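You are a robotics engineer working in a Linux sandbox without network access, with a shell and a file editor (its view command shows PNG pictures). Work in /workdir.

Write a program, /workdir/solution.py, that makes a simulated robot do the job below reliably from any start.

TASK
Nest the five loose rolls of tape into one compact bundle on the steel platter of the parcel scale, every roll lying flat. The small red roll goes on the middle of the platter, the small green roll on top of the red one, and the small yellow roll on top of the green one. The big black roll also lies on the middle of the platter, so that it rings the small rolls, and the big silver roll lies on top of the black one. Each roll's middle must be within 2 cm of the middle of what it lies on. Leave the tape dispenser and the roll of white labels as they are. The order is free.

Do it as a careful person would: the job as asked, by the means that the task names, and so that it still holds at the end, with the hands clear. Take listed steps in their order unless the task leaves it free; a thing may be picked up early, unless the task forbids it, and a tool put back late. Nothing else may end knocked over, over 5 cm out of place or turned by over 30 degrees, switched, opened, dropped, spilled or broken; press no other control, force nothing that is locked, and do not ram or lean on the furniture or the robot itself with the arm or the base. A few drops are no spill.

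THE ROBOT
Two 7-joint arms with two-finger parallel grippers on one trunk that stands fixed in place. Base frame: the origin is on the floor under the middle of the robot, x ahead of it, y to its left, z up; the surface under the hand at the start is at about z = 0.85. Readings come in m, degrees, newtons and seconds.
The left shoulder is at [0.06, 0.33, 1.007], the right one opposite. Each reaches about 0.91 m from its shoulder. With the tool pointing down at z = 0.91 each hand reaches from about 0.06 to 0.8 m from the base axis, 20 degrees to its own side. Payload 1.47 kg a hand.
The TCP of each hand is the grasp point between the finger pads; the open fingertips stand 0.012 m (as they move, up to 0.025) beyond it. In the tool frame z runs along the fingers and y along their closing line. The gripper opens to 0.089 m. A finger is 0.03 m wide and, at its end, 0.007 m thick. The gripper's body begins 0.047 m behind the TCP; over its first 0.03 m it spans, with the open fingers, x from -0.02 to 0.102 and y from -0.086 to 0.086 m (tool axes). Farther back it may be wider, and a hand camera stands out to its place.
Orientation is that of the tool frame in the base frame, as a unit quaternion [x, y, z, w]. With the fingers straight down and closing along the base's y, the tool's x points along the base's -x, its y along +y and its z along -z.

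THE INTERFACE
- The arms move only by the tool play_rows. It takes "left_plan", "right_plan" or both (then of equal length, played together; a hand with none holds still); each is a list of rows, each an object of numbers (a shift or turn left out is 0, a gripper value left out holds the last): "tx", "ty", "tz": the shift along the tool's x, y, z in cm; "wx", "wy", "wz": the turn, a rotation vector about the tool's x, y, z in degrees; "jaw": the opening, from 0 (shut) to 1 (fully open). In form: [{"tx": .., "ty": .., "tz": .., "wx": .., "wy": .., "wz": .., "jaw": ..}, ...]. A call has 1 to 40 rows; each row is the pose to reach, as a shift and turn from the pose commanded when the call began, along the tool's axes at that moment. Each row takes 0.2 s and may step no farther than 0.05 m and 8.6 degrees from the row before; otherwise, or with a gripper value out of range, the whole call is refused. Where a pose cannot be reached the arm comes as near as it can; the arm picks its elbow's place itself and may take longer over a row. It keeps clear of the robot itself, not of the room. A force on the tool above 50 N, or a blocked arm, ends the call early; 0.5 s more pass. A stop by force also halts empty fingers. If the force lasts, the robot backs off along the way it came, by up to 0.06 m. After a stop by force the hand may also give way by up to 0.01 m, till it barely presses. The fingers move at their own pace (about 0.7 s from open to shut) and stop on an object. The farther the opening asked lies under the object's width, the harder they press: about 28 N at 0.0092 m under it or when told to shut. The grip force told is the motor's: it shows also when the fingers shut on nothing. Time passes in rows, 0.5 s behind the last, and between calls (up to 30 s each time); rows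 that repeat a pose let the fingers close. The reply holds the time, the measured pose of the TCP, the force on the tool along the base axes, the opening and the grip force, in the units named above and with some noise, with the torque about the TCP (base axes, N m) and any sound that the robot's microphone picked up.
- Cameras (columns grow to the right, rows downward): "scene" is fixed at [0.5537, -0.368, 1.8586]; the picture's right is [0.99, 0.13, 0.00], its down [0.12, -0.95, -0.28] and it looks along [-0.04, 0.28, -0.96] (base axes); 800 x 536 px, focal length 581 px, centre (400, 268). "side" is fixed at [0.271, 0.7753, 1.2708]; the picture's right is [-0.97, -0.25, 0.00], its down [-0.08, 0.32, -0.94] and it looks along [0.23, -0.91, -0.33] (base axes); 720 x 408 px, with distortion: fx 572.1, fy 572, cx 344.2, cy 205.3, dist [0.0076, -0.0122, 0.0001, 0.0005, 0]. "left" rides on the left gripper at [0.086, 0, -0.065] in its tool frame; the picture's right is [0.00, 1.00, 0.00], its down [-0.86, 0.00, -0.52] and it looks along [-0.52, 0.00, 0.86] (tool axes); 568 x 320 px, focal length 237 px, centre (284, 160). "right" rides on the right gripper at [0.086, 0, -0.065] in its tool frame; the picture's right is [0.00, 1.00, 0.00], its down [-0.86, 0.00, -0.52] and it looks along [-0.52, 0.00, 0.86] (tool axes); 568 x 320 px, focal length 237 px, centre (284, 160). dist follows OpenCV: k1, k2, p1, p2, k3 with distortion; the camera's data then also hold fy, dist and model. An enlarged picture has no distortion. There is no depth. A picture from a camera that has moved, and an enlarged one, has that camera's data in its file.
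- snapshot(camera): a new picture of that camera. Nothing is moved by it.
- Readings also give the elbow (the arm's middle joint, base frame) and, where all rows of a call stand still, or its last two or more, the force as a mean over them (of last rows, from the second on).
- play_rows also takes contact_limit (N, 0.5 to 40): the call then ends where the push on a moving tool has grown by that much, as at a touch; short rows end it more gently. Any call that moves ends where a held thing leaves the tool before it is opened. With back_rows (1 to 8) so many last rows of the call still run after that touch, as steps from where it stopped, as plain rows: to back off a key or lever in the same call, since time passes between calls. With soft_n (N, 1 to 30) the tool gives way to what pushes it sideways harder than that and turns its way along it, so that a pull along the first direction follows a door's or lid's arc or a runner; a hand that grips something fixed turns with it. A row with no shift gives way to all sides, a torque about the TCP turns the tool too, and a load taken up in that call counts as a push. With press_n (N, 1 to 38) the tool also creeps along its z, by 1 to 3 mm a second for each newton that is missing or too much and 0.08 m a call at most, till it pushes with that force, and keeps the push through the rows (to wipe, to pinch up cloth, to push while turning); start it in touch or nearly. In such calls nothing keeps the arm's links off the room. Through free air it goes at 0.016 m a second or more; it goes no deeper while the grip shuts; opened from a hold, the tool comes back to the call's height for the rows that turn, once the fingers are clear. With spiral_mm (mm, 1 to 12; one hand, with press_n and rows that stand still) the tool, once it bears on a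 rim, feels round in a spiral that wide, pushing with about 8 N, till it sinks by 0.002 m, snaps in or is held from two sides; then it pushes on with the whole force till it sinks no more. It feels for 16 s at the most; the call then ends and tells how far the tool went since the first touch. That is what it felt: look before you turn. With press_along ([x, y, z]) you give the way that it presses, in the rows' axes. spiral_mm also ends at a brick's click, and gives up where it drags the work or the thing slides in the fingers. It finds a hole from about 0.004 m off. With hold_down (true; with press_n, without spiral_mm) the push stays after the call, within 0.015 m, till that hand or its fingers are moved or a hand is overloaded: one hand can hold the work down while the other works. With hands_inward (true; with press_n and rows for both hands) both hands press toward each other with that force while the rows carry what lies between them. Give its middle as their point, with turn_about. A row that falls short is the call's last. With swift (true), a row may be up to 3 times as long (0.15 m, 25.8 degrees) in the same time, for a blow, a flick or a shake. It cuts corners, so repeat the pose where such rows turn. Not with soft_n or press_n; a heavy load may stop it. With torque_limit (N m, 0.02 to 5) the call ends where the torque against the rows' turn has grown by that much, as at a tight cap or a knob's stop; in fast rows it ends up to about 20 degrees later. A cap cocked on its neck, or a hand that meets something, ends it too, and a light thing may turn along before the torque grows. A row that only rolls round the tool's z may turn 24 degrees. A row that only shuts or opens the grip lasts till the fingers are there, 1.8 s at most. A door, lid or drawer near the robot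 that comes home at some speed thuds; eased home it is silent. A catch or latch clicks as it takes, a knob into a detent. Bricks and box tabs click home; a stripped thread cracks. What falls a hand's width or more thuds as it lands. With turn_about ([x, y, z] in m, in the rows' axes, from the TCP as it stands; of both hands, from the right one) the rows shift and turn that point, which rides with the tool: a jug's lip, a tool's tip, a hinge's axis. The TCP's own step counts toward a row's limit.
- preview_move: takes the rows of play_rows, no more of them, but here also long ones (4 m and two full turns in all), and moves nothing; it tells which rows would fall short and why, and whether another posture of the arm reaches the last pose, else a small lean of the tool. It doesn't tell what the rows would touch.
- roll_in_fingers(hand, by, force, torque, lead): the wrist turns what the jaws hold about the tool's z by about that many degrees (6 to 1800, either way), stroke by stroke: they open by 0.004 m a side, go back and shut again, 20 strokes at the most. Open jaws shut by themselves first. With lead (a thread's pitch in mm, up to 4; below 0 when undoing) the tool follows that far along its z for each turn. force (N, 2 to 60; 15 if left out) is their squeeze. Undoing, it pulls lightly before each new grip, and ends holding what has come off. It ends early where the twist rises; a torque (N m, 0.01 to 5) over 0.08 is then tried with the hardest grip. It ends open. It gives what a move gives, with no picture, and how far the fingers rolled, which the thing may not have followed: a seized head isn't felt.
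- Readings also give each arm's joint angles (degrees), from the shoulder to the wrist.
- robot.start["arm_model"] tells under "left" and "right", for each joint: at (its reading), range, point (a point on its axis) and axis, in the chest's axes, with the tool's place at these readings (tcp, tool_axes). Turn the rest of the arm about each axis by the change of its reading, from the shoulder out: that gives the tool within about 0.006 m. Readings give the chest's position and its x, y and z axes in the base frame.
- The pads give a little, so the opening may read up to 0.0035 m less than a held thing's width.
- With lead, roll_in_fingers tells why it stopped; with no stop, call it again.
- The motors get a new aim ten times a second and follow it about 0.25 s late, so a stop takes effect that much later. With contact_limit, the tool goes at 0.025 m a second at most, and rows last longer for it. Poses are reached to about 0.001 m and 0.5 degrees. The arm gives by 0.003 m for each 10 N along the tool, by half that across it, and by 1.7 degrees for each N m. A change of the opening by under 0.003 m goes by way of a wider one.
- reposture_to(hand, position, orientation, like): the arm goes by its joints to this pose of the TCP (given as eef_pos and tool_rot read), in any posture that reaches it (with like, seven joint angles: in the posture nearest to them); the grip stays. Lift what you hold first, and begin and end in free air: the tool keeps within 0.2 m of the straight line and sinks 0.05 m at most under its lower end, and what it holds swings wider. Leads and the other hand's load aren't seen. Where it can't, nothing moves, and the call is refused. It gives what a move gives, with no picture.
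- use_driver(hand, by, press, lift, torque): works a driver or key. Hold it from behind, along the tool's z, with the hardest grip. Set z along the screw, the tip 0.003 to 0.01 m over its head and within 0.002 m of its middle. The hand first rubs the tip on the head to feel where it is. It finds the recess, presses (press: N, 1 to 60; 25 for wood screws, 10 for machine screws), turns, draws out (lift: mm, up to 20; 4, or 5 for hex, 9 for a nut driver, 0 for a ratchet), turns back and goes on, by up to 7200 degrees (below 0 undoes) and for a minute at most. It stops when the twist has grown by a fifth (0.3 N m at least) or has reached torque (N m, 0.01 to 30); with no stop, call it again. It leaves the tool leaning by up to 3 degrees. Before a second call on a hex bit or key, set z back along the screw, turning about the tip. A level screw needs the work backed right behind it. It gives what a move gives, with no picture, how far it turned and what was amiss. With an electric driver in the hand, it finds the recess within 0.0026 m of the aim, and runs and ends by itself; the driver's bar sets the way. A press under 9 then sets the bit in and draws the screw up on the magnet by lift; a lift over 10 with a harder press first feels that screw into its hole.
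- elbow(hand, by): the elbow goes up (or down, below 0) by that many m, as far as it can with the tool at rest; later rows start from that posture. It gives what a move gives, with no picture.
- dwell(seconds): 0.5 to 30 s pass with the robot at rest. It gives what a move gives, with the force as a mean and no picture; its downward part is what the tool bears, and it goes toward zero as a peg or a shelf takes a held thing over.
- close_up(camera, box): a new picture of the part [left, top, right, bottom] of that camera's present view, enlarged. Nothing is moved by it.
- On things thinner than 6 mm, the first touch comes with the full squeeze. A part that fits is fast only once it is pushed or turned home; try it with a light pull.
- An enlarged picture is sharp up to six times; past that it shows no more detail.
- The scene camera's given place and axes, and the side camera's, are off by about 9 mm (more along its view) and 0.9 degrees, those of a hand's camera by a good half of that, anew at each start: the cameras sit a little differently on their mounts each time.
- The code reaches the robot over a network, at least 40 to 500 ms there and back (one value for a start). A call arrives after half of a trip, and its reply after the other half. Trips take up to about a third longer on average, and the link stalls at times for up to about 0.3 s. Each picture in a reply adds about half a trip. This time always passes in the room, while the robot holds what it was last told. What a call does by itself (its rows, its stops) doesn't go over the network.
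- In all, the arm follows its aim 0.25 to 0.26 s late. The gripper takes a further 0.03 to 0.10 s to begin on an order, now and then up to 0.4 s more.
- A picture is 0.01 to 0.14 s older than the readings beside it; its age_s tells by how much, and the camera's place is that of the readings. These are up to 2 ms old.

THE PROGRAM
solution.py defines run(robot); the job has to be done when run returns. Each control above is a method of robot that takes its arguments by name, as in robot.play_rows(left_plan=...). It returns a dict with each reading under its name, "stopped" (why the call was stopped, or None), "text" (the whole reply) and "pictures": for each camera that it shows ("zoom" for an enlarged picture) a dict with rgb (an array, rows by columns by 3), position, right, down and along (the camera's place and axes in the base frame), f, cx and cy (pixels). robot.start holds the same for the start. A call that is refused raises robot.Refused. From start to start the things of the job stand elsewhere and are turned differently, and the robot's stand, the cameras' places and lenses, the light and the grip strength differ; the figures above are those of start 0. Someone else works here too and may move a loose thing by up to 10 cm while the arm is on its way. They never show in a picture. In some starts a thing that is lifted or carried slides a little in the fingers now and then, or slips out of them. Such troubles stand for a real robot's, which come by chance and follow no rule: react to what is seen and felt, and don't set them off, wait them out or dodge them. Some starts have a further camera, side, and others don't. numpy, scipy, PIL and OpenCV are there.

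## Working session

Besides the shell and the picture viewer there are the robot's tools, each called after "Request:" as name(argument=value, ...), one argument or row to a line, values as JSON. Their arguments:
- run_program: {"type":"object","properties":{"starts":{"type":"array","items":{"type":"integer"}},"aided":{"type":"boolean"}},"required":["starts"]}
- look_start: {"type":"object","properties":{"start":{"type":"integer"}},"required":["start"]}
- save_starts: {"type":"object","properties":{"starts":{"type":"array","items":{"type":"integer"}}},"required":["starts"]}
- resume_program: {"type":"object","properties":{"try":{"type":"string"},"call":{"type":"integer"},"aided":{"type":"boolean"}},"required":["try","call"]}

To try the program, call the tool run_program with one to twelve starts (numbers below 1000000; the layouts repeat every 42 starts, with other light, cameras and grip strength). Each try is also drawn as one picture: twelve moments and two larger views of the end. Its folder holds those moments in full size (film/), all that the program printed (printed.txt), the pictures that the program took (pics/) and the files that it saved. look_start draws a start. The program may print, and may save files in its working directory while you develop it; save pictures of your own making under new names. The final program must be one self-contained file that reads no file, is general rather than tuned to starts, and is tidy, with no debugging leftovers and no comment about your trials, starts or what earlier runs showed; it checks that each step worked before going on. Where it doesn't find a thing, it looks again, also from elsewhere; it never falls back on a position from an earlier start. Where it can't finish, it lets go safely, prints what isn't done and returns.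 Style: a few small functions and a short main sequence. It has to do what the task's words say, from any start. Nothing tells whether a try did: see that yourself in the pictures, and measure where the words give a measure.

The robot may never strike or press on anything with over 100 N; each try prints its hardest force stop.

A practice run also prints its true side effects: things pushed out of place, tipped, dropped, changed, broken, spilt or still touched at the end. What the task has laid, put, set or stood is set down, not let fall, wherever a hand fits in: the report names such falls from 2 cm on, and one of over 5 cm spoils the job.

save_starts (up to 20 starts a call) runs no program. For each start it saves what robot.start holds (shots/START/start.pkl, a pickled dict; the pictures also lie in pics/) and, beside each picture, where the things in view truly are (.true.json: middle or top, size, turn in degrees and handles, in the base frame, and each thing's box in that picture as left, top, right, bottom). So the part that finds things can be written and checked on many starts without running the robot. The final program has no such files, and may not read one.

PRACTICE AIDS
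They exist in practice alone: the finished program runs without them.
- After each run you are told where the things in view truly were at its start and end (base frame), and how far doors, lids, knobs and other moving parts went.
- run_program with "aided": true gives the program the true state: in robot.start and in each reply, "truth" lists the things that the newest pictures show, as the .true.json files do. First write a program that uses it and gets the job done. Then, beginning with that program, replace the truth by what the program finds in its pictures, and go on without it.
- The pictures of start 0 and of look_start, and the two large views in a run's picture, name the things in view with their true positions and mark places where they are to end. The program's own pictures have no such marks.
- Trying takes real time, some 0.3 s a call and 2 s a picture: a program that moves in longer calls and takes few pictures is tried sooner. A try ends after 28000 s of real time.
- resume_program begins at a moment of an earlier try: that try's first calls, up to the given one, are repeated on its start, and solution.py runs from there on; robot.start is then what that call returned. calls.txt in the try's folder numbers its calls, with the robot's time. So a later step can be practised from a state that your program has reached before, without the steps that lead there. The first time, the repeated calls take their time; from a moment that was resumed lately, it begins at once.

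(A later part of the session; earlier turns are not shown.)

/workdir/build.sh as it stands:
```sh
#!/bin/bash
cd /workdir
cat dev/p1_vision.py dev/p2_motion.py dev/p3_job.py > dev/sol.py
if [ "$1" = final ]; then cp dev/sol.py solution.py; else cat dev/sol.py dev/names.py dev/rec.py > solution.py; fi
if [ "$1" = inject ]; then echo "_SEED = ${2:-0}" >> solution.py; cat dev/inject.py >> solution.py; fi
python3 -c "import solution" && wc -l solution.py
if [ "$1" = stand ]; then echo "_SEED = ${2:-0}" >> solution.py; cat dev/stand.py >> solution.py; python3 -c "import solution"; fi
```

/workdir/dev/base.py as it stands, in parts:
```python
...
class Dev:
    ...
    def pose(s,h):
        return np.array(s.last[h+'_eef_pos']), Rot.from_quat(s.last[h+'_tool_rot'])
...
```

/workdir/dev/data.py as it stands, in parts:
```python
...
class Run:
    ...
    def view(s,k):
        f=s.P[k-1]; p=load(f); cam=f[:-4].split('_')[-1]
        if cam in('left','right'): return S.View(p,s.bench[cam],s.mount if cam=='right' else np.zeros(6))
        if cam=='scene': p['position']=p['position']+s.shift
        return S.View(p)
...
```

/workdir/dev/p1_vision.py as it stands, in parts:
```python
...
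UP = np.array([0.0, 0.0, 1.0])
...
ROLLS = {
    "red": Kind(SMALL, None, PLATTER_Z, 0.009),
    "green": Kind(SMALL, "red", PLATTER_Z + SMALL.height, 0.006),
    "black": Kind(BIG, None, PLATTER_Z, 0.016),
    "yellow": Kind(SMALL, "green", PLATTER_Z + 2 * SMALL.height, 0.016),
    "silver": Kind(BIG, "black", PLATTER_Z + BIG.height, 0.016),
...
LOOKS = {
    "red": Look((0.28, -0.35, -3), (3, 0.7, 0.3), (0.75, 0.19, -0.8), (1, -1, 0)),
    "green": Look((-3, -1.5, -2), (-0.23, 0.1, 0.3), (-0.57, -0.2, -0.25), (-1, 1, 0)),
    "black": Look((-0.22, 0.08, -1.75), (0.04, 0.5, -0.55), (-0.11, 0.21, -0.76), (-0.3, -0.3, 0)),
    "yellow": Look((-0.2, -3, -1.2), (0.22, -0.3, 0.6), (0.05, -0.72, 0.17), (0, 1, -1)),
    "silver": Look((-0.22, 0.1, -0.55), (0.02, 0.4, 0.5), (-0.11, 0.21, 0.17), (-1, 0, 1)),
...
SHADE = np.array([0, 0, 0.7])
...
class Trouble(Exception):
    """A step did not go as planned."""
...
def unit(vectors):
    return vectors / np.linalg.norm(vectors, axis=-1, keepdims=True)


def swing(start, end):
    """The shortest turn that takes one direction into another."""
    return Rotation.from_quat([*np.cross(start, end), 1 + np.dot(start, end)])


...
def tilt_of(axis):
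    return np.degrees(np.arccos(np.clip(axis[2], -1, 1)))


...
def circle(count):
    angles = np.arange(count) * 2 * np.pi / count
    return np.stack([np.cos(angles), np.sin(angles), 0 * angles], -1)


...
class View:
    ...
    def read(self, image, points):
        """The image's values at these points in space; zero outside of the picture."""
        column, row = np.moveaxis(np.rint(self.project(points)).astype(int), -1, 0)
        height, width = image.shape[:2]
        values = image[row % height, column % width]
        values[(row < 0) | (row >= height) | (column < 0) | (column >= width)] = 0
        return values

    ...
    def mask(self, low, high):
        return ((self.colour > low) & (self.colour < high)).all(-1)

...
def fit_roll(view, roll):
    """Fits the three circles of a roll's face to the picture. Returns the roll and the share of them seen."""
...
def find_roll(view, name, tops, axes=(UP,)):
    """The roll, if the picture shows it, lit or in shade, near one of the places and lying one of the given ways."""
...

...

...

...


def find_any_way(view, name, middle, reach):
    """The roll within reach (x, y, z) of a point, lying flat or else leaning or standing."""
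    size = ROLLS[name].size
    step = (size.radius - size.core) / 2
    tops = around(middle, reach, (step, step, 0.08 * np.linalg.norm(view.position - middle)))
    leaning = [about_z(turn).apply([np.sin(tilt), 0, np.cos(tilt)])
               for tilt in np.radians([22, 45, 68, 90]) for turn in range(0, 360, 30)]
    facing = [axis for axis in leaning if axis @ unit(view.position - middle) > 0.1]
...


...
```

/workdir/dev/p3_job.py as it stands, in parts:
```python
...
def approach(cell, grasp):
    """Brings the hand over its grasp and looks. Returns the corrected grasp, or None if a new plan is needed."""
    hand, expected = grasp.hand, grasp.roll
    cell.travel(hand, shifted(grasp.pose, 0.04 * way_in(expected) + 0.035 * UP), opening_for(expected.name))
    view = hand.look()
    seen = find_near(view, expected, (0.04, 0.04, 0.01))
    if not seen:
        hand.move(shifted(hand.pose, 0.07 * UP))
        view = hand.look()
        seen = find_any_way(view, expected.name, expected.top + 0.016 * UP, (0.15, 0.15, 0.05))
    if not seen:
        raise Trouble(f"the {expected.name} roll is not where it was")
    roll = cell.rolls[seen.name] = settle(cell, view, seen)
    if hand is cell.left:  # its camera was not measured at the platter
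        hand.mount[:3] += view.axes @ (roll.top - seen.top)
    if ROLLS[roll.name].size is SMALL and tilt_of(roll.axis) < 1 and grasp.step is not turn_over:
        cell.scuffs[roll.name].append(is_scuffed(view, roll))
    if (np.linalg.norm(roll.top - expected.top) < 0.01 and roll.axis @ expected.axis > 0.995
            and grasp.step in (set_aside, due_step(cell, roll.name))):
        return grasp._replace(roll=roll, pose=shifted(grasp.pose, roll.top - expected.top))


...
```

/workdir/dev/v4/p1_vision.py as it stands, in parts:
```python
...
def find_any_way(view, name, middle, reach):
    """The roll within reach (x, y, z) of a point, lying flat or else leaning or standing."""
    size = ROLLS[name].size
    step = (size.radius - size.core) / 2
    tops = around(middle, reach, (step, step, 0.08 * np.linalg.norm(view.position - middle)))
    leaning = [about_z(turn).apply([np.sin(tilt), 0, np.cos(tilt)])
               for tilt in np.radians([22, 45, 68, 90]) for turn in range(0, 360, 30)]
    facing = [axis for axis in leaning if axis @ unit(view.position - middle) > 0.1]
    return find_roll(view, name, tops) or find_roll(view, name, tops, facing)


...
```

```bash
cd /workdir && python3 - <<'E'
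def sub(path, old, new):
    s=open(path).read(); assert s.count(old)==1,(path,old,s.count(old)); open(path,'w').write(s.replace(old,new))
V='dev/p1_vision.py'
sub(V,'''def find_any_way(view, name, middle, reach):''','''def or_its_twin(view, roll):
    """A face looks alike when tilted the other way about the line of sight. The side that its wall shows on decides."""
    size, look, sight = ROLLS[roll.name].size, LOOKS[roll.name], unit(view.position - roll.top)
    tape = view.mask(np.subtract(look.low, SHADE), look.high)

    def wall_seen(roll):
        wall = swing(UP, roll.axis).apply(size.radius * circle(36) - 0.7 * size.height * UP)
        return view.read(tape, roll.top + wall[wall @ (sight - roll.axis * (sight @ roll.axis)) > 0]).mean()

    twin, seen = fit_roll(view, roll._replace(axis=2 * (roll.axis @ sight) * sight - roll.axis))
    return twin if seen > 0.42 and wall_seen(twin) > wall_seen(roll) + 0.2 else roll


def find_any_way(view, name, middle, reach):''')
sub(V,'''    return find_roll(view, name, tops) or find_roll(view, name, tops, facing)
''','''    roll = find_roll(view, name, tops) or find_roll(view, name, tops, facing)
    return or_its_twin(view, roll) if roll and tilt_of(roll.axis) > 5 else roll
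''')
E
./build.sh && time python3 dev/t_tilted.py
```

```text
1286 solution.py
runs/008_start47 54 silver true 35 got 9 err 13
runs/019_start0 17 red true 90 got 82 err 16
runs/019_start3 17 red true 90 got 18 err 6
good 34 bad 3 none 39
real	6m40.555s
user	6m43.204s
sys	0m0.387s
```

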